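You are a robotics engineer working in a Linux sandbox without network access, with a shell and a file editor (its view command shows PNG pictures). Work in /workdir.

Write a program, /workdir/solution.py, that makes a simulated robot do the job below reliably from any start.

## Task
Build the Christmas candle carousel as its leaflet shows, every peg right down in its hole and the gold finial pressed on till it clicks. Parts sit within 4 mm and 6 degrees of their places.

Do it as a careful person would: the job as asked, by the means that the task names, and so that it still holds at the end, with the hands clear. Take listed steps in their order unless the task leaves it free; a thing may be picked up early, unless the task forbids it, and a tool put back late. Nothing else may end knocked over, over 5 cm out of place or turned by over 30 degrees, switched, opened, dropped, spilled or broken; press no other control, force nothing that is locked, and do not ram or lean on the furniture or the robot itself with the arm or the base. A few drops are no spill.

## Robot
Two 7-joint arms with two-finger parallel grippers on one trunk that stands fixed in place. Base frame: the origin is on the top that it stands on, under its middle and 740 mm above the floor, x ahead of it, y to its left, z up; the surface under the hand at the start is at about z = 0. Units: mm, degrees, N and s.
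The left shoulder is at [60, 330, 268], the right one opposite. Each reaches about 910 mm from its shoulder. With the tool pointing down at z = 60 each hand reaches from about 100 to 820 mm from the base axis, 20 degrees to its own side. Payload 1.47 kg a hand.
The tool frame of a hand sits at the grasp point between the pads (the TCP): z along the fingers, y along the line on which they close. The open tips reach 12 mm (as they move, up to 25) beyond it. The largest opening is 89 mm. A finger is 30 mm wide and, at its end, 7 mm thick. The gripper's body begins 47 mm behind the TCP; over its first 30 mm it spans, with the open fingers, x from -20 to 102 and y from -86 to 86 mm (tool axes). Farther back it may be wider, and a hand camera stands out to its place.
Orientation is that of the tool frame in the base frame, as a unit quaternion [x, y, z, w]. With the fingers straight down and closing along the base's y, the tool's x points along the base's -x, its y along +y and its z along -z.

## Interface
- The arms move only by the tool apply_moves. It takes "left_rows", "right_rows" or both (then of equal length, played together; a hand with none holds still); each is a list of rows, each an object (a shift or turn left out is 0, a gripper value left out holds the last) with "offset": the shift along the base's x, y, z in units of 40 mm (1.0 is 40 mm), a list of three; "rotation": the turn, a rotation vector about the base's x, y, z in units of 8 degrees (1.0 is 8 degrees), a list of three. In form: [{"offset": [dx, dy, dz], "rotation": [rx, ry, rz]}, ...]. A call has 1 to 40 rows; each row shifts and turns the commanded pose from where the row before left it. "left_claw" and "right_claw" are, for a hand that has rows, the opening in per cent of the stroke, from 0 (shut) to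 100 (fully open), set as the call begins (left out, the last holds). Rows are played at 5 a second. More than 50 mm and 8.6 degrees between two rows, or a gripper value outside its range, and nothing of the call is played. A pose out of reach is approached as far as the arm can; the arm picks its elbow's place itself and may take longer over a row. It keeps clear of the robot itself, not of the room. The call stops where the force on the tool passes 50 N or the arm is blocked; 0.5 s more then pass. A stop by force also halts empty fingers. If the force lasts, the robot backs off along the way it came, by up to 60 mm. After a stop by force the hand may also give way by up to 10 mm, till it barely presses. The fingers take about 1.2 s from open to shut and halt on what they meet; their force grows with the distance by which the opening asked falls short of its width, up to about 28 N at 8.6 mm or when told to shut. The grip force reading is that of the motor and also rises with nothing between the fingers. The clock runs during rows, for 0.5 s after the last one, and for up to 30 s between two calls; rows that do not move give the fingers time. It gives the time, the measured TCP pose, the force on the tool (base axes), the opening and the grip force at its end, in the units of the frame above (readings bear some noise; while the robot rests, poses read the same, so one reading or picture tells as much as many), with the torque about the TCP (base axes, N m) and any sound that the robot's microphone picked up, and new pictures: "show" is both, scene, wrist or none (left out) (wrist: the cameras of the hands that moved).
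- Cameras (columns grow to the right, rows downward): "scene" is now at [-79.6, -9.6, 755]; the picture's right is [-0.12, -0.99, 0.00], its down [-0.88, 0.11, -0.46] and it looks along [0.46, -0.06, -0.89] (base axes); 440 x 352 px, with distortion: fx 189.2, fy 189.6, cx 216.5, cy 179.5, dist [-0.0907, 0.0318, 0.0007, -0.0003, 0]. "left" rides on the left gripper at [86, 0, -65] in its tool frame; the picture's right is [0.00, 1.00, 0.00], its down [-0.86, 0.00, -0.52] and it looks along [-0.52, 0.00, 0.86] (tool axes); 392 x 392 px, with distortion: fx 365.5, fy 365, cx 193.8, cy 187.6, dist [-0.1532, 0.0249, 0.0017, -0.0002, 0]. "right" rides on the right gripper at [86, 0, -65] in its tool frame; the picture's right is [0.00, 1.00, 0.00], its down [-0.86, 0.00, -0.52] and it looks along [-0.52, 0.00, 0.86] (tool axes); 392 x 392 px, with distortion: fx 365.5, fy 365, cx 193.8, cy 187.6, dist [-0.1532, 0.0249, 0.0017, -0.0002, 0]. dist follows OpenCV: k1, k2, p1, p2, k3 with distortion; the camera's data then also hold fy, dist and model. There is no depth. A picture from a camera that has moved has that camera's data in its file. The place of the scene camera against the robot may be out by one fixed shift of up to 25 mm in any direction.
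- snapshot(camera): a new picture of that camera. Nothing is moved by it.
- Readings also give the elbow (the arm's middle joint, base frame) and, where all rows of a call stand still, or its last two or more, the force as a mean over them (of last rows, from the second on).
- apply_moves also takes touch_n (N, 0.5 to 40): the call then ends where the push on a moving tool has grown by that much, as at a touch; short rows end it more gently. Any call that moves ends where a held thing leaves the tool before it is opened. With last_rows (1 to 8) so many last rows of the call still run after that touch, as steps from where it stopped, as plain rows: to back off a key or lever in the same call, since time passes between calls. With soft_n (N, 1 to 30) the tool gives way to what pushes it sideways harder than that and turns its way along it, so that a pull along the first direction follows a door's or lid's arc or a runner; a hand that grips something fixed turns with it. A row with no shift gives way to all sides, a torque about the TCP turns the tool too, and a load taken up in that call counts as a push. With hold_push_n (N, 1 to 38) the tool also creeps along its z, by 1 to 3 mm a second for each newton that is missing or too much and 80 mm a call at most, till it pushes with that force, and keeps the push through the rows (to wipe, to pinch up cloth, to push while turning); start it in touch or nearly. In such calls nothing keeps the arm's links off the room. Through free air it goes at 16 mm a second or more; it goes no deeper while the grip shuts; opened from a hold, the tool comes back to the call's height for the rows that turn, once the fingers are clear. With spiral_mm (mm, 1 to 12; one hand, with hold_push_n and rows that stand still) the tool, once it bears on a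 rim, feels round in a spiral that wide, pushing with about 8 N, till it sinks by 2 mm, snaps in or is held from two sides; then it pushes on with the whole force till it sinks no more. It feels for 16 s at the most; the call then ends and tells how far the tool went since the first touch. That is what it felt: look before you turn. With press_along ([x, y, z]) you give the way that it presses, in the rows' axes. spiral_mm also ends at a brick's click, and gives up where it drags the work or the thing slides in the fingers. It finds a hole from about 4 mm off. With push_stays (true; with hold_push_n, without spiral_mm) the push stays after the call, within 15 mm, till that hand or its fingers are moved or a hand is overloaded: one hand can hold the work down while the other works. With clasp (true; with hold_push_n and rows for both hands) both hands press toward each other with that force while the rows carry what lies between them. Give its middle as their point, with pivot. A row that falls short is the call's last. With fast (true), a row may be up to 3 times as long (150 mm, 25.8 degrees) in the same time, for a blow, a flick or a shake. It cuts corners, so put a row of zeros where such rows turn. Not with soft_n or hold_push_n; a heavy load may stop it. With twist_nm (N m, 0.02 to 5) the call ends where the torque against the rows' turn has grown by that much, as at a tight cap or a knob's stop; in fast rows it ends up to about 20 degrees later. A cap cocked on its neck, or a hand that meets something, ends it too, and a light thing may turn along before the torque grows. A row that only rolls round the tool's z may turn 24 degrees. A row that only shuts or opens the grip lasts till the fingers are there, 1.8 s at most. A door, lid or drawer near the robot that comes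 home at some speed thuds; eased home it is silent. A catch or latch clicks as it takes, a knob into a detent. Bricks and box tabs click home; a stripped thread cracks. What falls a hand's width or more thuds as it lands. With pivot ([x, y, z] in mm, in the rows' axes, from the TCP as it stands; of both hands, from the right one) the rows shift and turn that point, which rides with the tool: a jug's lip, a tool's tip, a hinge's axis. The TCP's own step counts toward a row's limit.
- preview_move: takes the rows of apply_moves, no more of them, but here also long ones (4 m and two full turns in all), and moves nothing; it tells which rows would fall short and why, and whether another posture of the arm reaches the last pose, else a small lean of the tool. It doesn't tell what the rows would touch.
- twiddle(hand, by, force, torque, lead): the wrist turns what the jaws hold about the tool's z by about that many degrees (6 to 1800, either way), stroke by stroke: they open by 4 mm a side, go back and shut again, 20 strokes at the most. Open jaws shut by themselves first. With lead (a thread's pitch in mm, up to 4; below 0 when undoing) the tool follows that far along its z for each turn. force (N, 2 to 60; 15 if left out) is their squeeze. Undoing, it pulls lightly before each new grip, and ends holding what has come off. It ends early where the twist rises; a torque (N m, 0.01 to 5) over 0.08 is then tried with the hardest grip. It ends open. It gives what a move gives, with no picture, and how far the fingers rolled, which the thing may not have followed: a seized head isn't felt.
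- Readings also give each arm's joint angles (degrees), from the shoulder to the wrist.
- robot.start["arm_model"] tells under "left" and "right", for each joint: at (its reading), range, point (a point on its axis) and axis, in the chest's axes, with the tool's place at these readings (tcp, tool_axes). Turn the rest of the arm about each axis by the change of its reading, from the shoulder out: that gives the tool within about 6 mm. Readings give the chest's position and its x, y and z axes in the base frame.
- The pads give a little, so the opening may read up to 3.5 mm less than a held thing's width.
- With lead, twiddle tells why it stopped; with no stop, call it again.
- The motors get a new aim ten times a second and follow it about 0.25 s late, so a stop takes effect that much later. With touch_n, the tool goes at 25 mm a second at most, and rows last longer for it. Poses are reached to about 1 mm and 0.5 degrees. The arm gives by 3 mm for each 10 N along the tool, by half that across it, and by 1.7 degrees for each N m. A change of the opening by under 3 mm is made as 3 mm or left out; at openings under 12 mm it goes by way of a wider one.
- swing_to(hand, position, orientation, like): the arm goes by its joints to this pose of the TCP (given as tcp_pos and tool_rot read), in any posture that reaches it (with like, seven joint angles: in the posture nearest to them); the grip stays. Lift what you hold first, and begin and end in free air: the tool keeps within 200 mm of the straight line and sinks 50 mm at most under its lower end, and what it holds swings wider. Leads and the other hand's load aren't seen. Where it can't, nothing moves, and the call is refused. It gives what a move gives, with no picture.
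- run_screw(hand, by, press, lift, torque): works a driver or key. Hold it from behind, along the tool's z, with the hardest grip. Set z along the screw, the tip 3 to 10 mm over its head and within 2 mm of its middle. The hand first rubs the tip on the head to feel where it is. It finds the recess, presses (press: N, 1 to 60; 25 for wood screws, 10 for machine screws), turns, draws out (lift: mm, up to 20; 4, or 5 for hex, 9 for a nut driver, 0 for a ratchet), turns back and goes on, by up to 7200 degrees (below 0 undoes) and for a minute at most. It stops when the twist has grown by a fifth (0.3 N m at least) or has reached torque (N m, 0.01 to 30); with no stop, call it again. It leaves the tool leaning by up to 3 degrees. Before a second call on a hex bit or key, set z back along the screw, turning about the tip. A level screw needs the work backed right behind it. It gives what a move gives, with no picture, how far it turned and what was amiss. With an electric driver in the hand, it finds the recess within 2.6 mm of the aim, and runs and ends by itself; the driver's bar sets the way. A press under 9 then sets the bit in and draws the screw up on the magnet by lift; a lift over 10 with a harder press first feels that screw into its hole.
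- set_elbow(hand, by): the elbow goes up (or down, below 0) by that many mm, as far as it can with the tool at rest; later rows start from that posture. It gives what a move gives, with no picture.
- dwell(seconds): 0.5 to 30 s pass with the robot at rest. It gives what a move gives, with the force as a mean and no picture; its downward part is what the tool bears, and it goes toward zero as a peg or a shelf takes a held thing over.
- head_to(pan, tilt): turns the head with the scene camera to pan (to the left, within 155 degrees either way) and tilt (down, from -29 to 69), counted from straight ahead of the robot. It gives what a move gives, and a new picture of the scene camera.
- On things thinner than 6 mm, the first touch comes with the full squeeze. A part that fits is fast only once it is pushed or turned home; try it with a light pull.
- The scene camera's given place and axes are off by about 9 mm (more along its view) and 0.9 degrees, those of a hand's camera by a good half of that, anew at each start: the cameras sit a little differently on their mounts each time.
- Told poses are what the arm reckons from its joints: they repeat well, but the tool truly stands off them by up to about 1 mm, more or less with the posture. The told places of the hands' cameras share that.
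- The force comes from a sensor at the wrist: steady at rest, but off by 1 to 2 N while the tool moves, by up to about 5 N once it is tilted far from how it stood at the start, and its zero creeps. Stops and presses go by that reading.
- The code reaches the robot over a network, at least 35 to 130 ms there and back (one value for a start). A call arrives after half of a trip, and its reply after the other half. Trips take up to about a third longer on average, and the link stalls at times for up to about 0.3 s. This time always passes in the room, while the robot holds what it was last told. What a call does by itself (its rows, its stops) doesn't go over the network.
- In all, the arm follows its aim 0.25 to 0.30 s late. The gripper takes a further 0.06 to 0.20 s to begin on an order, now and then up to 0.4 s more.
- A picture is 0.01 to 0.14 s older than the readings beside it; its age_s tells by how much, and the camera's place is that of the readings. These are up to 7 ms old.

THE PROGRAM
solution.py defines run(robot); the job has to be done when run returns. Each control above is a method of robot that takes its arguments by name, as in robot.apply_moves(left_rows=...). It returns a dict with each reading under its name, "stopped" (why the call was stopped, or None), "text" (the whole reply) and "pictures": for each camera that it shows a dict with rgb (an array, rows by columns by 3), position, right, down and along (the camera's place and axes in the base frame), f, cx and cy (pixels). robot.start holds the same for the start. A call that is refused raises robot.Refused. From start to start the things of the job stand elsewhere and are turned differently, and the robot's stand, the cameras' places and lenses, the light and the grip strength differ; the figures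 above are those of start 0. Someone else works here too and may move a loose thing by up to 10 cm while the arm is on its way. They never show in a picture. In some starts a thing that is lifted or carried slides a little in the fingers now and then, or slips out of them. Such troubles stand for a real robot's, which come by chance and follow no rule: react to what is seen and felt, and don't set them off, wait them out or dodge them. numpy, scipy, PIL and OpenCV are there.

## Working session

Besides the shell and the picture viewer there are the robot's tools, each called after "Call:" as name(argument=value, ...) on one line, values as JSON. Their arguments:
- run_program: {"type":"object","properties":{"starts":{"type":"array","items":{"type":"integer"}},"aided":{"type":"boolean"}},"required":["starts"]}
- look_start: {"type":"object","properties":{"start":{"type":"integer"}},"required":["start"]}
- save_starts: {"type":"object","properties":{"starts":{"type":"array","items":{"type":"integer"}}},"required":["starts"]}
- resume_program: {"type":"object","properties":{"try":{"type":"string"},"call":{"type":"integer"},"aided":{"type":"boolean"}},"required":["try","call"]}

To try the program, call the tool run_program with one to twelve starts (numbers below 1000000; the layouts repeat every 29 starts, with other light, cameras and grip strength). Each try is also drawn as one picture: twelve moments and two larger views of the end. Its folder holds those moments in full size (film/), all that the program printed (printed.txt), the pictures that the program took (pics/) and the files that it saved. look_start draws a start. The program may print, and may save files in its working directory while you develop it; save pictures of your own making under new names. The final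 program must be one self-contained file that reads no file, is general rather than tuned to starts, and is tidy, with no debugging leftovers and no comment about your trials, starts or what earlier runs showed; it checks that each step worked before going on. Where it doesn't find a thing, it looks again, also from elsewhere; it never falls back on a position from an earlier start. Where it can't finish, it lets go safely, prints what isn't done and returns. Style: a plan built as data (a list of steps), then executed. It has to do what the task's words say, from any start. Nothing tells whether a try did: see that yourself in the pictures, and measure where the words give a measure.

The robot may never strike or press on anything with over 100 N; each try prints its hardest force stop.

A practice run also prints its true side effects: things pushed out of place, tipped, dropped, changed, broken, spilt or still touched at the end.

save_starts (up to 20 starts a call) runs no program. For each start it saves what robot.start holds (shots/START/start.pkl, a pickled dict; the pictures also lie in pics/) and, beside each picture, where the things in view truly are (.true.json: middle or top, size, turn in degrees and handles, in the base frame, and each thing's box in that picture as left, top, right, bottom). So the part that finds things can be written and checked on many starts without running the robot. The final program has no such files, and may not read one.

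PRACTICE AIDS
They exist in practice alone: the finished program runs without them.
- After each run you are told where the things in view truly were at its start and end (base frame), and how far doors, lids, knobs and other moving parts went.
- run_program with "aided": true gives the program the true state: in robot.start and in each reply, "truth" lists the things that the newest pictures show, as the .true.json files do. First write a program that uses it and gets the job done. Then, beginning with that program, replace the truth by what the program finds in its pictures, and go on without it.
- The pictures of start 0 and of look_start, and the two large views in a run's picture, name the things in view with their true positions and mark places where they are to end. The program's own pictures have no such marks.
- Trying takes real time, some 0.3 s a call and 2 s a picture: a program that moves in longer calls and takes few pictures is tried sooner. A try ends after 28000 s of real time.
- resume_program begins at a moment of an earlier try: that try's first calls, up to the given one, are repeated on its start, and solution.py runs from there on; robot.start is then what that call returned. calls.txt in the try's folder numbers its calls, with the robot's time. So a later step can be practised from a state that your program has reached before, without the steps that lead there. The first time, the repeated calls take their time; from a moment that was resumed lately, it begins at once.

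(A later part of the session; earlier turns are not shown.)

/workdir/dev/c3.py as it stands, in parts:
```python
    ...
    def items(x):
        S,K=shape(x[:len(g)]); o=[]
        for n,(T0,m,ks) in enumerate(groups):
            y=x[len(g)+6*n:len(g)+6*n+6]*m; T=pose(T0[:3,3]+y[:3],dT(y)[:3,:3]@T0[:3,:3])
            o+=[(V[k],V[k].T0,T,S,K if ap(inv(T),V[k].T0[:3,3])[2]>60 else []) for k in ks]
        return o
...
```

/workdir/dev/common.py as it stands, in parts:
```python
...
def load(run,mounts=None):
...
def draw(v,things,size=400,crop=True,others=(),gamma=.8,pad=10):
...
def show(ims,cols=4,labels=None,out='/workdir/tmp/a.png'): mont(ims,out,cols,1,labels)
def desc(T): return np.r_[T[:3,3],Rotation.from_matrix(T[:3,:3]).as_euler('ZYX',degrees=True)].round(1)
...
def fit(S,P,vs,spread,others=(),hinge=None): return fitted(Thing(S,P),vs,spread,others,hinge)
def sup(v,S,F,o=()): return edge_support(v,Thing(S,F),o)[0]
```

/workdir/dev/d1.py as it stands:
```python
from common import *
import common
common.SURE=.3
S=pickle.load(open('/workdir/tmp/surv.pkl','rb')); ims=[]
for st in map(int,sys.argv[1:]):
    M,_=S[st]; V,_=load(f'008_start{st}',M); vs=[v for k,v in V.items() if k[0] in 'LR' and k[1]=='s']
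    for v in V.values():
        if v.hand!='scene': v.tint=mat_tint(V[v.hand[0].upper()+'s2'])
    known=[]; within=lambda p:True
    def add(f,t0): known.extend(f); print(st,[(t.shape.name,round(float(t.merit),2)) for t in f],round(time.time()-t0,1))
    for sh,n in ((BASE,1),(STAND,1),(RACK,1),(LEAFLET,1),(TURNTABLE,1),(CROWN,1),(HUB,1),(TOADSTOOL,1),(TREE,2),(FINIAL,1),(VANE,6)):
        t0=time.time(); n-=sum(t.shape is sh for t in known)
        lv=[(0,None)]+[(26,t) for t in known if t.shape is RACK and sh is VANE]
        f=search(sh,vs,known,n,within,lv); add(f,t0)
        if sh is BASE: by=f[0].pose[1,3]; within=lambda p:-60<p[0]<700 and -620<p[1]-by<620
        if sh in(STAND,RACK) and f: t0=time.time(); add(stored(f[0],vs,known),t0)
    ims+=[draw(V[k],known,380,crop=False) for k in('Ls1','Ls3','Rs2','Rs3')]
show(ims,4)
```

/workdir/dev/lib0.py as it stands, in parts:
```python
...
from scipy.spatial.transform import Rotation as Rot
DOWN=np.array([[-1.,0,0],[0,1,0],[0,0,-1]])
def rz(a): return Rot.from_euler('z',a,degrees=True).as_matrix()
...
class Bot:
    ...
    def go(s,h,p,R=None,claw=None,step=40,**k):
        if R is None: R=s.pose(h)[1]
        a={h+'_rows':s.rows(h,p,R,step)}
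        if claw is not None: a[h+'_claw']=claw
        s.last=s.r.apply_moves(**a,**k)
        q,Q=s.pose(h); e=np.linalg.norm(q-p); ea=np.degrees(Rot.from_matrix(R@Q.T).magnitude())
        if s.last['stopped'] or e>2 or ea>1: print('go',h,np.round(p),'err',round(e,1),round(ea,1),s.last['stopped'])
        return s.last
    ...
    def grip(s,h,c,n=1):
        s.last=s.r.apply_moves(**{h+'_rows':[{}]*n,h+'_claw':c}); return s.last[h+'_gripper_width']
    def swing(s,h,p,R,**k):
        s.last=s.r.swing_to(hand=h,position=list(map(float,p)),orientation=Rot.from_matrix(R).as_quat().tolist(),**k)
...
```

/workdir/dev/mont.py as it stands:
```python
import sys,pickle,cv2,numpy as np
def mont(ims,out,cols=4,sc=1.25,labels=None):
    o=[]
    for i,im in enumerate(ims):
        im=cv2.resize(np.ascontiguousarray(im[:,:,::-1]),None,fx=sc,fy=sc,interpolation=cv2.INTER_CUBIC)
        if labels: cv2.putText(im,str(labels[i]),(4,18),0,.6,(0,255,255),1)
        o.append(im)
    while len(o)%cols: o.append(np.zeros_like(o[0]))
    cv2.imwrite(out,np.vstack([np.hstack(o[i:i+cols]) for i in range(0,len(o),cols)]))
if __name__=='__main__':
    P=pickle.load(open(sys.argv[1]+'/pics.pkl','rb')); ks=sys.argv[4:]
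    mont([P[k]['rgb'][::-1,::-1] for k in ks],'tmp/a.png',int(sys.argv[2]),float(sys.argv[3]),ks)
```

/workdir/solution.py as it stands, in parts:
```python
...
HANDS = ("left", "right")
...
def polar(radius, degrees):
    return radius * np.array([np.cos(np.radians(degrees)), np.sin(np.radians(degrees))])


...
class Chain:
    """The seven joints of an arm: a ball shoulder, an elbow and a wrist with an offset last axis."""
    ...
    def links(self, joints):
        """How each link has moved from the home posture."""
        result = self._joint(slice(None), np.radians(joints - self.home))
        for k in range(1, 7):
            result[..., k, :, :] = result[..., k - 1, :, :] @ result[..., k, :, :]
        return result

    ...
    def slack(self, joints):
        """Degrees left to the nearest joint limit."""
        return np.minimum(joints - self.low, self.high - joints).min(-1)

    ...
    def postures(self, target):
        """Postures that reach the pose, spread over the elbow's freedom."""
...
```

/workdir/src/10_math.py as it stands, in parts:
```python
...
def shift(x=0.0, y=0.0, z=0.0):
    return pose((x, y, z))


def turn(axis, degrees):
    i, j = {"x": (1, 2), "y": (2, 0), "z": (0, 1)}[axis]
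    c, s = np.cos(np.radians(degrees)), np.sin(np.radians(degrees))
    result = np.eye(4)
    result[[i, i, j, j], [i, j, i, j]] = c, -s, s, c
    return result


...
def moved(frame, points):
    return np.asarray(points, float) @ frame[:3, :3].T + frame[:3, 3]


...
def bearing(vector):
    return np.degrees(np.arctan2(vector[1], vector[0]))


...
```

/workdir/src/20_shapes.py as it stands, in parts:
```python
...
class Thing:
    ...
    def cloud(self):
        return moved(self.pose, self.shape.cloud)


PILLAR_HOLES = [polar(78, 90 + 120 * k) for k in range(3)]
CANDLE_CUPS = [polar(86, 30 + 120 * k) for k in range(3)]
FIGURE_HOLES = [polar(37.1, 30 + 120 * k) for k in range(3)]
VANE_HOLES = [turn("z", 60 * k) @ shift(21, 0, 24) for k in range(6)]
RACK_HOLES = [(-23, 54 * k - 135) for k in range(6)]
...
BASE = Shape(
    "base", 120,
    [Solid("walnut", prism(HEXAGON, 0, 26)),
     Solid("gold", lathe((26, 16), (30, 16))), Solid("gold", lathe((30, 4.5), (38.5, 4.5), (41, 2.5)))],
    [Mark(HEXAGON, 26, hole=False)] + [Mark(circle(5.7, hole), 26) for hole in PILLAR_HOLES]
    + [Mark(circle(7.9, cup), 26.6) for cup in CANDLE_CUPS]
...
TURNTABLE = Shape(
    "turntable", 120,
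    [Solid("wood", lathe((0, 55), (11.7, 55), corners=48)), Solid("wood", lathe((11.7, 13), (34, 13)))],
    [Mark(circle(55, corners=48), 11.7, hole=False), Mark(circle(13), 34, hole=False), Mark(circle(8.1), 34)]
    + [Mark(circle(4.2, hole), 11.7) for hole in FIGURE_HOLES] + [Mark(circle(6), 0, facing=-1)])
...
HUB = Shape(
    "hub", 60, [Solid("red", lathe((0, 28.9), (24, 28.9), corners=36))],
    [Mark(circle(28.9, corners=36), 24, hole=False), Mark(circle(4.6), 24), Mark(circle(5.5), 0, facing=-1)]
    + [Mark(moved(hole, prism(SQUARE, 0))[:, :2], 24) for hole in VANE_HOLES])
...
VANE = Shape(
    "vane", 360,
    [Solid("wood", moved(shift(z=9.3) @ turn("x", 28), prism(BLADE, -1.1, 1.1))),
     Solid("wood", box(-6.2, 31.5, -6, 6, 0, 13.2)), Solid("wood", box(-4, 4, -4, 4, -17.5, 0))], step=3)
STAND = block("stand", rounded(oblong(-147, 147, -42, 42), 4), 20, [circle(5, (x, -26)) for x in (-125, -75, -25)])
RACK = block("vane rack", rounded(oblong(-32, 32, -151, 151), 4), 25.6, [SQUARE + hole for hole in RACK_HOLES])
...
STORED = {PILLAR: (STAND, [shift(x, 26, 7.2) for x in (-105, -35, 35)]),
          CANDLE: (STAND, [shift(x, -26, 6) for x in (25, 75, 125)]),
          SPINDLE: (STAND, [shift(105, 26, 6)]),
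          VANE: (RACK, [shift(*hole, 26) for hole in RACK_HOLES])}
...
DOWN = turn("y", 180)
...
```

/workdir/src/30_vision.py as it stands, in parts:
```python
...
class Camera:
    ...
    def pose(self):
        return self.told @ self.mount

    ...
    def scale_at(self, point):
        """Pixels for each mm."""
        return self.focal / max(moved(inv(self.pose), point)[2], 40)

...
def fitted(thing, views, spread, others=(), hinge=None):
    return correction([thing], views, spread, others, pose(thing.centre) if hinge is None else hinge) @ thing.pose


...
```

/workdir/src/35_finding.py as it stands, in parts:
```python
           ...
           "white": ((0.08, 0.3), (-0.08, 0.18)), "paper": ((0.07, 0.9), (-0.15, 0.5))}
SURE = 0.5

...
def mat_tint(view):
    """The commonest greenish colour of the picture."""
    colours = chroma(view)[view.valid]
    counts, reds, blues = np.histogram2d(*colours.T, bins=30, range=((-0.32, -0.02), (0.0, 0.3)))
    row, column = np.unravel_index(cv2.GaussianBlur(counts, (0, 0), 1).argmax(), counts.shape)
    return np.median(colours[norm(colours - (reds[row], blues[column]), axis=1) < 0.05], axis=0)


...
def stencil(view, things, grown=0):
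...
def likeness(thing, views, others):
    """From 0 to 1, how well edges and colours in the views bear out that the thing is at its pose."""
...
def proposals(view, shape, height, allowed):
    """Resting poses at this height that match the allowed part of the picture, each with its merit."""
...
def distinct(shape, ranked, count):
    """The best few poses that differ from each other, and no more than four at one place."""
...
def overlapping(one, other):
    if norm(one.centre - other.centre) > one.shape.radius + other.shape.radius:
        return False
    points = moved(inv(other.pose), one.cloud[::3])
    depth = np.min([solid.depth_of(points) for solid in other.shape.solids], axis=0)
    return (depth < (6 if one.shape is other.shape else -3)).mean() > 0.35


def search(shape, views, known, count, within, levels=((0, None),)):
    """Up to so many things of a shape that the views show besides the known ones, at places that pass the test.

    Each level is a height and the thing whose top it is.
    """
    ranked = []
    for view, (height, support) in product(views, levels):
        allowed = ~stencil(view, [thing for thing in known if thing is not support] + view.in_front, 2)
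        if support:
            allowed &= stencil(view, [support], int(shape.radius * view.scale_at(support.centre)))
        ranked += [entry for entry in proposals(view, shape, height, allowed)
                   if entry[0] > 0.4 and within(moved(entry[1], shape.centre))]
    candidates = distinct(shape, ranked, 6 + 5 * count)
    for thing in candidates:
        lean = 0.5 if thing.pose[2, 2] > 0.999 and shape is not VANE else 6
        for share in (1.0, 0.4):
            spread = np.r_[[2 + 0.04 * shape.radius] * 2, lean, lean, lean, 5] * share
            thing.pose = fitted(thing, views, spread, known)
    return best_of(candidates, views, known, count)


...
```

View /workdir/tmp/a.png

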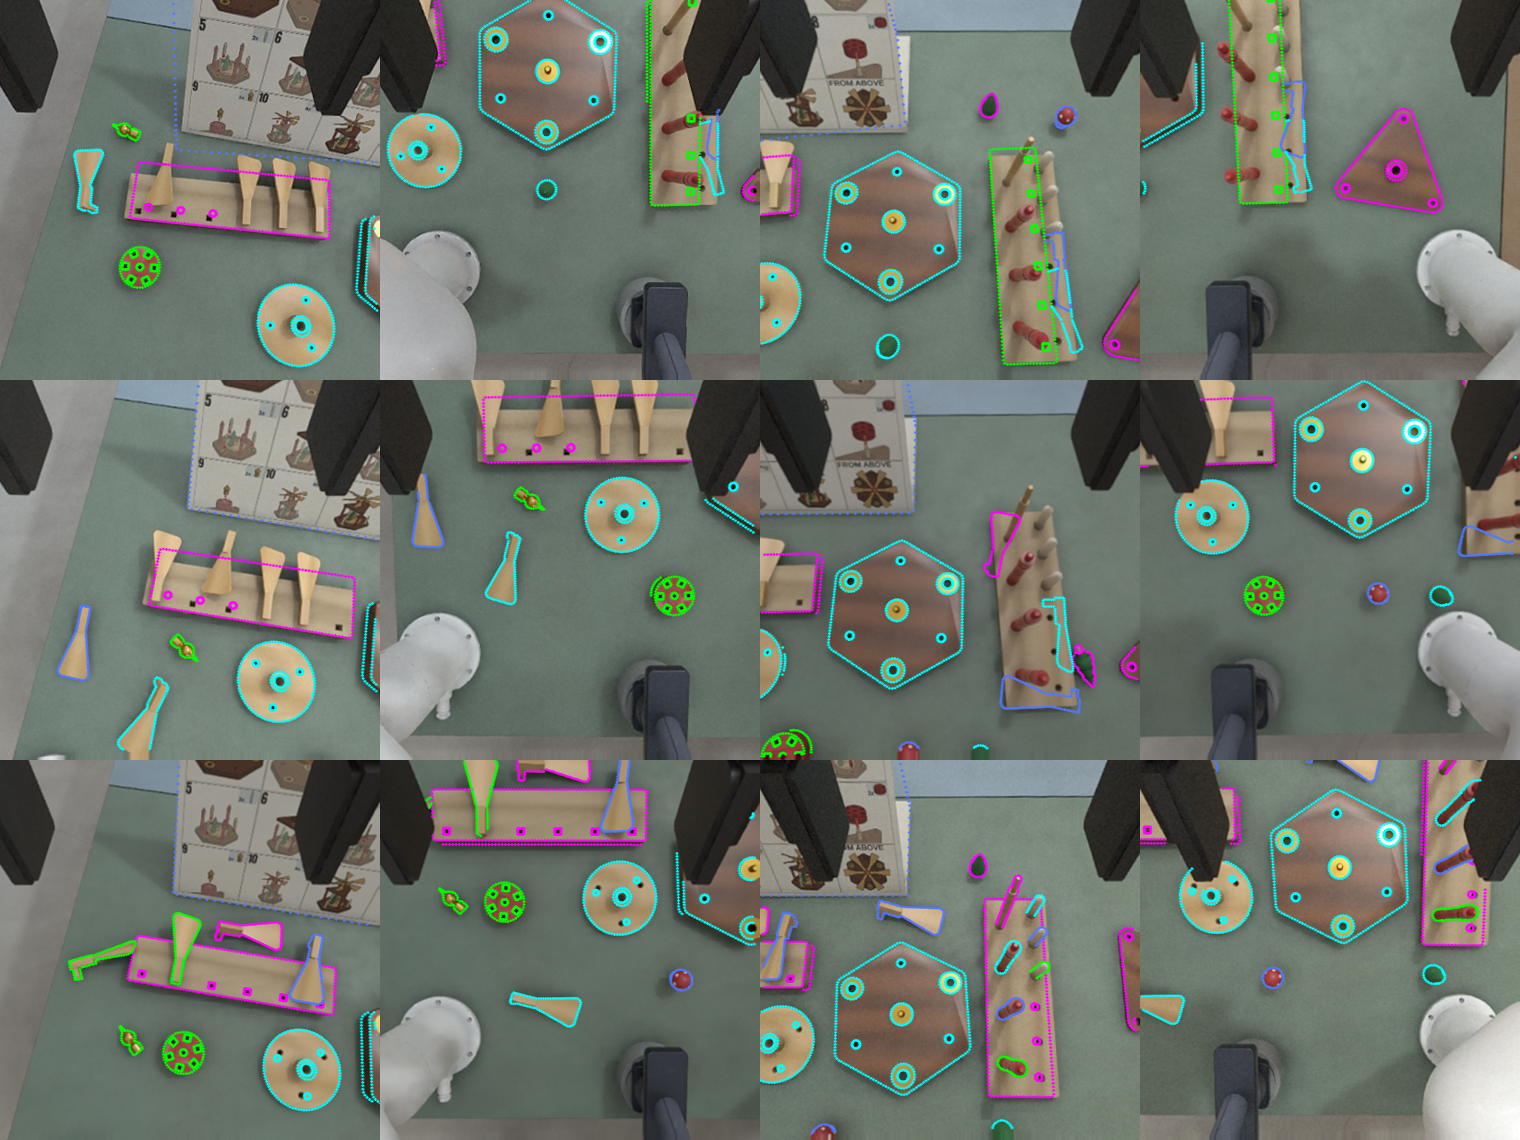

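```bash
cd /workdir && python3 - <<'EOF'
p='/workdir/src/35_finding.py'; s=open(p).read()
a=s.index('def search(')
s=s[:a]+'''def candidates(shape, views, known, count, within, supports=()):
    """Fitted guesses at things of a shape that lie on the mat or on the supports, at places that pass the test."""
    ranked = []
    for view, support in product(views, [None, *supports]):
        below = [support, support.home] if support else []
        allowed = ~stencil(view, [thing for thing in known if thing not in below] + view.in_front, 2)
        if support:
            allowed &= stencil(view, [support], int(shape.radius * view.scale_at(support.centre)))
        ranked += [entry for entry in proposals(view, shape, support.deck if support else 0.0, allowed)
                   if entry[0] > 0.4 and within(moved(entry[1], shape.centre))]
    things = distinct(shape, ranked, count)
    for thing in things:
        for share in (1.0, 1.0, 0.4):
            thing.pose = fitted(thing, views, share * looseness(thing, 2 + 0.05 * shape.radius), known)
    return things


def looseness(thing, sideways):
    """How far a loose thing may be from its pose: what stands on its foot neither tilts nor rises."""
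    lean = 0.5 if thing.pose[2, 2] > 0.998 and thing.shape is not VANE else 6
    return np.array([sideways, sideways, min(lean, sideways), lean, lean, 5])


def best_spin(thing, views, known):
    """The pose of a round or many-sided thing, turned so that its holes fit."""
    tries = [Thing(thing.shape, thing.pose @ turn("z", spin)) for spin in range(0, thing.shape.period, 12)]
    others = [other for other in known if other is not thing]
    for one in tries:
        one.pose = fitted(one, views, (1, 1, 0.3, 0.3, 0.3, 5), others, one.pose)
    return max(tries, key=lambda one: likeness(one, views, others)).pose


def best_of(things, views, known, count):
    """The guesses that the views bear out best and that leave each other room."""
    found = []
    for thing in things:
        thing.merit = likeness(thing, views, known)
    for thing in sorted(things, key=lambda one: -one.merit):
        if len(found) < count and thing.merit > LIKELY and not any(overlapping(thing, old) for old in known + found):
            if thing.shape in (BASE, TURNTABLE, HUB):
                thing.pose = best_spin(thing, views, known)
            found.append(thing)
    return found


def holder_with_contents(shape, views, known, within):
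    """A holder and the things that stand in its holes. They tell which block it is and which way round it stands."""
    blocks = sorted(candidates(shape, views, known, 12, within), key=lambda one: -likeness(one, views, known))
    ways = []
    for place, half_turn in product(distinct(shape, [(-k, one.pose) for k, one in enumerate(blocks)], 4), (0, 180)):
        holder = Thing(shape, place.pose @ turn("z", half_turn))
        holder.pose = fitted(holder, views, (4, 4, 0.3, 0.3, 0.3, 1), known)
        things = [Thing(kind, holder.pose @ hole, holder)
                  for kind, (where, holes) in STORED.items() if where is shape for hole in holes]
        for thing in things:
            thing.pose = fitted(thing, views, (1.5, 1.5, 0.3, 1, 1, 3), known + [holder], thing.pose)
        things = [thing for thing in best_of(things, views, known + [holder], len(things)) if thing.merit > SURE]
        holder.merit = likeness(holder, views, known + things)
        if holder.merit > LIKELY:
            ways.append([holder] + things)
    return max(ways, key=lambda way: sum(thing.merit for thing in way), default=[])
'''
s=s.replace("SURE = 0.5","LIKELY, SURE = 0.38, 0.5")
open(p,'w').write(s)
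p='/workdir/src/20_shapes.py'; s=open(p).read()
s=s.replace('''        return moved(self.pose, self.shape.cloud)
''','''        return moved(self.pose, self.shape.cloud)

    @property
    def deck(self):
        """The height of the top of its main body."""
        return self.pose[2, 3] + self.shape.solids[0].bounds[1, 2]
''')
open(p,'w').write(s)
p='/workdir/dev/d1.py'; s=open(p).read()
a=s.index("        lv="); b=s.index("    ims+=")
s=s[:a]+'''        if sh in(STAND,RACK): f=holder_with_contents(sh,vs,known,within)
        else: f=best_of(candidates(sh,vs,known,6+5*n,within,[t for t in known if t.shape is RACK and sh is VANE]),vs,known,n)
        add(f,t0)
        if sh is BASE: by=f[0].pose[1,3]; within=lambda p:-60<p[0]<700 and -620<p[1]-by<620
'''+s[b:]
s=s.replace("common.SURE=.3","").replace("round(time.time()-t0,1))","round(time.time()-t0,1),end=' ')").replace("    ims+=","    print(); ims+=")
open(p,'w').write(s)
EOF
cd dev && python3 d1.py 9 15 0
```

```text
9 [('base', 0.77)] 4.2 9 [('stand', 0.45)] 5.3 9 [('vane rack', 0.41)] 4.9 9 [('leaflet', 0.65)] 1.3 9 [('turntable', 0.89)] 3.4 9 [('crown', 0.74)] 1.9 9 [('hub', 0.87)] 0.9 9 [('toadstool', 0.64)] 1.2 9 [('fir tree', 0.91), ('fir tree', 0.71)] 2.3 9 [('finial', 0.63)] 1.1 9 [('vane', 0.96), ('vane', 0.92), ('vane', 0.52), ('vane', 0.5), ('vane', 0.47)] 16.0 
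15 [('base', 0.82)] 5.4 15 [('stand', 0.41), ('pillar', 0.84), ('pillar', 0.84), ('pillar', 0.83), ('spindle', 0.8), ('candle', 0.7), ('candle', 0.66), ('candle', 0.65)] 5.9 15 [('vane rack', 0.83), ('vane', 0.86), ('vane', 0.84), ('vane', 0.84)] 4.8 15 [('leaflet', 0.75)] 1.4 15 [('turntable', 0.85)] 2.9 15 [('crown', 0.83)] 1.9 15 [('hub', 0.78)] 1.0 15 [('toadstool', 0.82)] 0.9 15 [('fir tree', 0.77), ('fir tree', 0.72)] 2.9 15 [('finial', 0.64)] 1.6 15 [('vane', 0.89), ('vane', 0.87), ('vane', 0.87)] 10.8 
0 [('base', 0.77)] 5.1 0 [('stand', 0.48), ('pillar', 0.82), ('spindle', 0.79), ('pillar', 0.79), ('pillar', 0.77), ('candle', 0.69), ('candle', 0.69), ('candle', 0.66)] 6.0 0 [('vane rack', 0.78), ('vane', 0.86), ('vane', 0.85), ('vane', 0.77), ('vane', 0.71)] 5.5 0 [('leaflet', 0.64)] 1.4 0 [('turntable', 0.75)] 3.0 0 [('crown', 0.81)] 2.1 0 [('hub', 0.73)] 1.4 0 [('toadstool', 0.73)] 1.1 0 [('fir tree', 0.81), ('fir tree', 0.81)] 2.8 0 [('finial', 0.43)] 1.3 0 [('vane', 0.87), ('vane', 0.82)] 8.5 
```

```bash
cd /workdir/dev && cat > d2.py <<'EOF'
from common import *
S=pickle.load(open('/workdir/tmp/surv.pkl','rb')); ims=[]
for st in (0,9):
    M,T=S[st]; V,_=load(f'008_start{st}',M); vs=[v for k,v in V.items() if k[0] in 'LR' and k[1]=='s']
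    for v in vs: v.tint=mat_tint(V[v.hand[0].upper()+'s2'])
    c=candidates(STAND,vs,[],12,lambda p:-60<p[0]<700 and abs(p[1])<600)
    for t in c: print(desc(t.pose),round(likeness(t,vs,[]),2))
    P=sorted([p for n,p in T if n=='pillar'],key=lambda p:p[0,3]); F=shift(*P[0][:2,3])@turn('z',bearing(P[2][:,3]-P[0][:,3]))@shift(105,-26)
    F2=fit(STAND,F,vs,(2,2,.3,.3,.3,1)); print(desc(F),desc(F2),likeness(Thing(STAND,F2),vs,[]),[round(sup(v,STAND,F2),2) for v in vs])
    ims+=[draw(V[k],[Thing(STAND,F2)],380) for k in('Rs2','Rs3')]
show(ims,4)
EOF
python3 d2.py
```

```text
[ 357.3 -289.4   -0.8    1.6   -0.3    0.2] 0.47
[ 357.4 -289.3   -0.1 -178.4    0.3   -0.2] 0.47
[405.6 155.2   0.9  89.9   1.7   0.8] 0.4
[405.4 163.3   0.9 -90.1  -1.5  -1. ] 0.46
[427.2 157.8  -0.1 106.3  -0.2   0.1] 0.19
[420.2 169.4  -0.  -71.3  -0.   -0.1] 0.2
[ 266.3 -292.4    0.     1.6   -0.4   -0.4] 0.27
[ 267.1 -300.     0.2 -178.6    0.1   -0.6] 0.27
[ 357.3 -289.3   -0.6    1.7   -0.6    0. ] 0.46
[ 357.3 -289.3   -0.8 -178.4    0.2   -0.1] 0.48
[406.1  86.    0.1  90.2   0.2   0.6] 0.3
[406.3  77.8   0.3 -89.7   0.2  -0.7] 0.31
[ 357.  -293.4    0.     1.6    0.     0. ] [ 357.5 -289.7   -0.2    1.6   -0.1   -0.1] 0.4707191476358044 [0.0, 0.0, np.float64(0.72), 0.0, np.float64(0.56), np.float64(0.36), np.float64(0.46), np.float64(0.35)]
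[317.4 -37.   -0.2   1.8  -0.8   1. ] 0.34
[ 317.5  -37.4   -0.2 -178.2    0.7   -1.1] 0.4
[ 279.7 -447.9   -1.7    0.3   -0.1   -0.5] 0.43
[ 283.9 -447.9   -1.7 -179.7    0.1    0.5] 0.4
[ 180.3 -448.5   -1.7    0.3    0.    -0.5] 0.34
[ 181.5 -448.4   -1.7 -179.7    0.     0.5] 0.36
[410.8 466.2   0.5  94.3   1.3   1. ] 0.43
[410.3 475.1   0.8 -85.9  -1.8  -0.8] 0.44
[ 376.4 -447.1   -1.1    0.6   -0.4   -0.3] 0.39
[ 352.3 -447.5   -1.5 -179.6    0.2    0.5] 0.38
[360.2 354.8   0.6   6.7  -1.2  -0.6] 0.22
[ 361.1  354.8    0.6 -173.3    1.1    0.8] 0.25
[318.7 -43.1   0.    2.    0.    0. ] [318.2 -38.8  -0.1   1.6  -0.2   0.2] 0.4419942700133374 [0.0, 0.0, np.float64(0.84), np.float64(0.48), 0.0, np.float64(0.26), np.float64(0.4), np.float64(0.35)]
```

View /workdir/tmp/a.png

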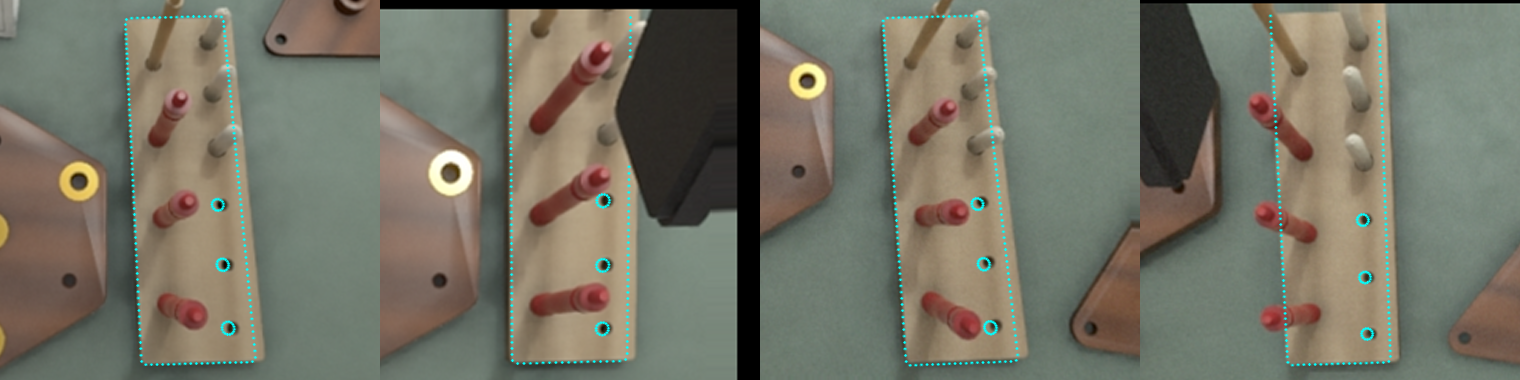

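```bash
cd /workdir && sed -i 's/oblong(-147, 147, -42, 42)/oblong(-151, 151, -46, 46)/' src/20_shapes.py && sed -i 's/-620<p\[1\]-by/-560<p[1]-by/' dev/d1.py && cat > dev/e7.py <<'EOF'
def best(c,T,q0):
    Q=c.postures(T); Q=Q[(c.slack(Q)>8)&(Q[:,5]>0)&(np.abs(Q[:,2])<100)]
    if not len(Q): return None
    L=c.links(Q); e=L[:,3,:3,:3]@c.points[3]+L[:,3,:3,3]
    return Q[np.argmin(-e[:,2]/100+((Q[:,[0,2,4,6]]/175)**4).sum(1)+np.abs(Q-q0).max(1)/200)]
def run(robot):
    b=Bot(robot); np.set_printoptions(precision=1,suppress=True,linewidth=160); out=open('log.txt','w')
    def log(*a,**k): print(*a,file=out,flush=True,**k)
    C={h:Chain(robot.start['arm_model'][h],np.array(robot.start['chest position'])) for h in HANDS}
    def J(h): return np.array(b.last[h+'_joint angles'])
    def sw(h,T):
        q=best(C[h],T,J(h))
        b.swing(h,T[:3,3],T[:3,:3],**({} if q is None else dict(like=list(map(float,q)))))
    def cur(): return pose(*b.pose(h))
    def rel(d,n=1,z=0,**k): b.last=robot.apply_moves(**{h+'_rows':[dict(offset=(np.array(d)/40/n).tolist())]*n+[{}]*z},**k)
    b.go('left',[350,300,420],DOWN[:3,:3]); h='right'
    for T in (shift(330,-120,300)@DOWN,shift(330,100,300)@turn('z',100)@DOWN):
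        sw(h,shift(z=60)@T); log('swing',cur()[:3,3]-T[:3,3]-(0,0,60))
        rel((0,0,-60),2); e=lambda:cur()[:3,3]-T[:3,3]; log('down',e(),end=' ')
        for i in range(4): b.last=robot.dwell(seconds=.5); log(e(),end=' ')
        log('\ncorr',end=' ')
        for i in range(5): rel(-e()); log(e(),end=' ')
        for d in ((.3,0,0),(-.3,0,0),(0,.3,0),(0,-.3,0),(0,0,-1),(0,0,-3),(0,0,2)):
            log('\nstep',d,end=' ')
            for i in range(6): rel(d); log(e(),end=' ')
        log('\nslow',end=' ')
        for i in range(4): rel((0,0,-5),5,touch_n=2); log(e(),b.last['stopped'],end=' ')
        for t in (.5,1,1.5): rel((0,0,-10),10,touch_n=t); log(t,e(),bool(b.last['stopped']),end=' ')
        log()
    for claw in (40,):
      for yaw,lean in ((0,0),(90,0),(180,0),(0,20),(90,20)):
        for z in (150,300):
          for az in (30,):
            R=turn('z',az)@turn('y',lean)@turn('z',yaw)@DOWN; d=polar(1,az); T=shift(*(np.array([60,-330])+330*d),300)@R
            sw(h,T); b.grip(h,claw)
            rows=[dict(offset=[0,0,(z-300)/40])]+[dict(offset=[*(-d*7/40),0])]*39
            log(yaw,lean,z,J(h),robot.preview_move(right_rows=rows)['text'][:230])
EOF
cat src/*.py dev/lib0.py dev/e7.py | sed 's/^DOWN=np.array(\[\[-1.,0,0\],\[0,1,0\],\[0,0,-1\]\])//' > solution.py
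```

```text
(no output)
```

Call:
run_program(starts=[0], aided=true)

```text
start 0: the program ran to its end; ended at 161 s after 151 calls; force stops 0; side effects: none; picture: runs/010_start0/film.png
truly, at the start (base frame, mm): carousel base middle [311.0, -123.0, 21.0], turned -91.0 degrees; round turntable middle [184.0, 81.0, 17.0], turned -72.0 degrees; toadstool middle [146.0, -92.0, 25.0], turned -112.0 degrees; fir tree middle [177.0, -278.0, 32.0], turned -31.0 degrees; fir tree middle [577.0, -220.0, 32.0], turned 21.0 degrees; turned pillar middle [252.0, -271.0, 79.0], turned -89.0 degrees; turned pillar middle [322.0, -269.0, 79.0], turned -89.0 degrees; turned pillar middle [392.0, -267.0, 79.0], turned -89.0 degrees; candle middle [383.0, -320.0, 46.0], turned -89.0 degrees; candle middle [433.0, -319.0, 46.0], turned -89.0 degrees; candle middle [483.0, -317.0, 46.0], turned -89.0 degrees; three-cornered crown middle [519.0, -474.0, 13.0], turned 149.0 degrees; long spindle middle [462.0, -266.0, 95.0], turned -89.0 degrees; fan hub middle [255.0, 213.0, 12.0], turned 169.0 degrees; fan vane middle [314.0, 371.0, 8.0], turned -107.0 degrees; fan vane middle [419.0, 239.0, 28.0], turned 0.0 degrees
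truly, at the end (base frame, mm): carousel base middle [311.0, -123.0, 21.0], turned -91.0 degrees; round turntable middle [184.0, 81.0, 17.0], turned -72.0 degrees; toadstool middle [146.0, -92.0, 25.0], turned -112.0 degrees; fir tree middle [177.0, -278.0, 32.0], turned -31.0 degrees; turned pillar middle [252.0, -271.0, 79.0], turned -89.0 degrees; turned pillar middle [322.0, -269.0, 79.0], turned -89.0 degrees; turned pillar middle [392.0, -267.0, 79.0], turned -89.0 degrees; candle middle [433.0, -319.0, 46.0], turned -89.0 degrees; candle middle [483.0, -317.0, 46.0], turned -89.0 degrees; three-cornered crown middle [519.0, -474.0, 13.0], turned 149.0 degrees; long spindle middle [462.0, -266.0, 95.0], turned -89.0 degrees; fan hub middle [255.0, 213.0, 12.0], turned 169.0 degrees; fan vane middle [314.0, 371.0, 8.0], turned -107.0 degrees; fan vane middle [419.0, 239.0, 28.0], turned 0.0 degrees; fan vane middle [419.0, 185.0, 28.0], turned 0.0 degrees; fan vane middle [116.0, 201.0, 8.0], turned 163.0 degrees
```

```bash
cd /workdir && cat runs/010_start0/log.txt
```

```text
swing [-0.7  0.6 -0.4]
down [0.1 0.3 0. ] [ 0.   0.2 -0.1] [ 0.   0.2 -0.1] [ 0.   0.2 -0.1] [ 0.   0.2 -0.1] 
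corr [ 0.   0.2 -0.1] [ 0.   0.2 -0.1] [-0.2 -1.1 -0.2] [-0.2  0.2  0.8] [-0.1  0.  -0.5] 
step (0.3, 0, 0) [ 1.1  0.  -0.4] [ 1.   0.1 -0.4] [ 1.   0.1 -0.4] [ 1.   0.1 -0.4] [ 1.9 -0.1 -0.5] [ 1.8 -0.1 -0.6] 
step (-0.3, 0, 0) [ 1.8 -0.1 -0.6] [ 1.8 -0.1 -0.6] [ 0.9 -0.1 -0.4] [ 1.  -0.1 -0.4] [ 1.  -0.1 -0.4] [ 1.  -0.1 -0.4] 
step (0, 0.3, 0) [ 0.1  1.1 -0.4] [ 0.1  1.  -0.5] [ 0.1  1.  -0.5] [ 0.1  1.  -0.5] [ 0.4  2.1 -0.4] [ 0.3  2.  -0.4] 
step (0, -0.3, 0) [ 0.3  2.  -0.4] [ 0.4  2.  -0.4] [ 0.   1.2 -0.6] [ 0.   1.3 -0.5] [ 0.   1.3 -0.5] [-0.2 -0.1 -0.5] 
step (0, 0, -1) [-0.2  0.3 -1.7] [-0.2  0.  -2.6] [-0.1  0.  -2.6] [ 0.   0.2 -4. ] [ 0.2  0.3 -5. ] [ 0.1  0.3 -5.9] 
step (0, 0, -3) [-0.3  0.  -9.2] [  0.1   0.2 -12.8] [  0.    0.2 -15.8] [  0.    0.4 -17.9] [  0.3   0.4 -21. ] [  0.3   0.5 -24.7] 
step (0, 0, 2) [  0.3   0.5 -22.2] [  0.2   0.3 -20.4] [  0.2   0.7 -18.4] [  0.3   0.6 -16.2] [  0.4   0.9 -14.3] [  0.4   0.5 -12.1] 
slow [  0.4   0.5 -16.9] None [  0.5   0.5 -22.6] None [  0.6   0.5 -27.5] None [  0.5   0.4 -31.9] None 0.5 [  0.5   0.5 -42.8] False 1 [  0.6   0.4 -52.1] False 1.5 [  0.7  -0.1 -62.1] False 
swing [-0.1  0.3  0. ]
down [ 0.   0.3 -0.2] [0.  0.4 0.2] [0.1 0.4 0.2] [0.1 0.4 0.2] [0.1 0.4 0.2] 
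corr [ 0.3 -0.7  0.1] [-0.5  0.   0. ] [ 0.2  0.  -0.2] [ 0.1  0.  -0.2] [ 0.1  0.  -0.2] 
step (0.3, 0, 0) [ 0.1  0.  -0.2] [ 0.1  0.  -0.2] [ 0.1  0.  -0.2] [ 1.1  0.  -0.2] [ 1.   0.  -0.2] [ 1.   0.  -0.2] 
step (-0.3, 0, 0) [ 1.   0.  -0.2] [ 1.   0.  -0.2] [ 1.   0.  -0.2] [-0.1  0.2 -0.2] [ 0.   0.1 -0.2] [ 0.   0.1 -0.2] 
step (0, 0.3, 0) [ 0.   0.1 -0.2] [ 0.2  1.  -0.3] [ 0.3  1.  -0.3] [ 0.2  1.  -0.3] [-0.8  2.4 -0.3] [-0.6  2.3 -0.4] 
step (0, -0.3, 0) [-0.6  2.3 -0.4] [-0.6  2.3 -0.4] [-0.7  1.1 -0.3] [-0.7  1.2 -0.2] [-0.8  1.2 -0.2] [ 0.6  0.1 -0.3] 
step (0, 0, -1) [ 0.4  0.2 -0.3] [ 0.3  0.3 -1.6] [ 0.2  0.2 -2.7] [ 0.   0.1 -3.6] [ 0.   0.  -4.7] [ 0.2  0.  -5.8] 
step (0, 0, -3) [ 0.1  0.  -9.3] [  0.2   0.  -11.9] [ -0.8   0.7 -15.2] [ -0.5   0.2 -18.5] [ -0.8   0.3 -20.7] [ -0.8   0.6 -24.2] 
step (0, 0, 2) [ -0.7   0.5 -22.2] [ -0.7   0.2 -20.1] [ -0.6   0.4 -18.1] [ -0.4   0.5 -15.9] [ -0.7   0.4 -13.8] [  0.    0.1 -11.6] 
slow [ -0.1   0.5 -17.4] None [ -0.3   0.6 -22. ] None [ -0.1   0.8 -27.5] None [ -0.5   0.2 -32.7] None 0.5 [  0.    0.7 -37.4] True 1 [ -0.2   0.5 -47. ] False 1.5 [ -0.4   0.3 -56.5] False 
0 0 150 [ -5.6 -33.8  27.4 131.9  15.1  79.2 165. ] right hand would fall short: row 24, 25, 26, 27, 28, 29, 30, 31, 32, 33, 34, 35, 36, 37, 38, 39, 40 (row 24: the arm would meet the robot's body; short by 6.0 mm and 0.0 degrees; no clear posture reaches the last pose from here)
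0 0 300 [ -5.6 -33.8  27.4 131.9  15.1  79.2 165. ] right hand would fall short: row 37, 38, 39, 40 (row 37: the arm would meet the robot's body; short by 7.0 mm and 0.0 degrees; no clear posture reaches the last pose from here)
90 0 150 [ 31.1 -29.4  -0.9 132.6  -0.5  76.6  90.6] right hand would fall short: row 29, 30, 31, 32, 33, 34, 35, 36, 37, 38, 39, 40 (row 29: the arm would meet the robot's body; short by 5.0 mm and 0.0 degrees; no clear posture reaches the last pose from here)
90 0 300 [ 31.1 -29.4  -0.9 132.6  -0.5  76.6  90.6] right hand would fall short: row 35, 36, 37, 38, 39, 40 (row 35: the arm would meet the robot's body; short by 7.0 mm and 0.0 degrees; no clear posture reaches the last pose from here)
180 0 150 [ 42.1 -29.8  -9.6 132.4  -4.7  77.    4.7] right hand would fall short: row 31, 32, 33, 34, 35, 36, 37, 38, 39, 40 (row 31: the arm would meet the robot's body; short by 10.0 mm and 0.0 degrees; no clear posture reaches the last pose from here)
180 0 300 [ 42.1 -29.8  -9.6 132.4  -4.7  77.    4.7] right hand would fall short: row 36, 37, 38, 39, 40 (row 36: the arm would meet the robot's body; short by 4.0 mm and 0.0 degrees; no clear posture reaches the last pose from here)
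0 20 150 [-41.  -26.4  58.2 115.   16.   99.4 160.4] right hand would fall short: row 25, 29, 30, 31, 32, 33, 34, 35, 36, 37, 38, 39, 40 (row 25: the arm would meet the robot's body; short by 6.0 mm and 0.0 degrees; no clear posture reaches the last pose from here)
0 20 300 [-41.  -26.4  58.2 115.   16.   99.5 160.4] right hand would fall short: row 34, 37, 38, 39, 40 (row 34: the arm would meet the robot's body; short by 7.0 mm and 0.0 degrees; no clear posture reaches the last pose from here)
90 20 150 [ 23.9 -11.6   5.5 115.6   0.8  96.1  89.1] right hand would fall short: row 33, 34, 35, 36, 37, 38, 39, 40 (row 33: the arm would meet the robot's body; short by 10.0 mm and 0.0 degrees; no clear posture reaches the last pose from here)
90 20 300 [ 23.9 -11.6   5.5 115.6   0.8  96.1  89.1] right hand would fall short: row 35, 36, 37, 38, 39, 40 (row 35: the arm would meet the robot's body; short by 7.0 mm and 0.0 degrees; no clear posture reaches the last pose from here)
```

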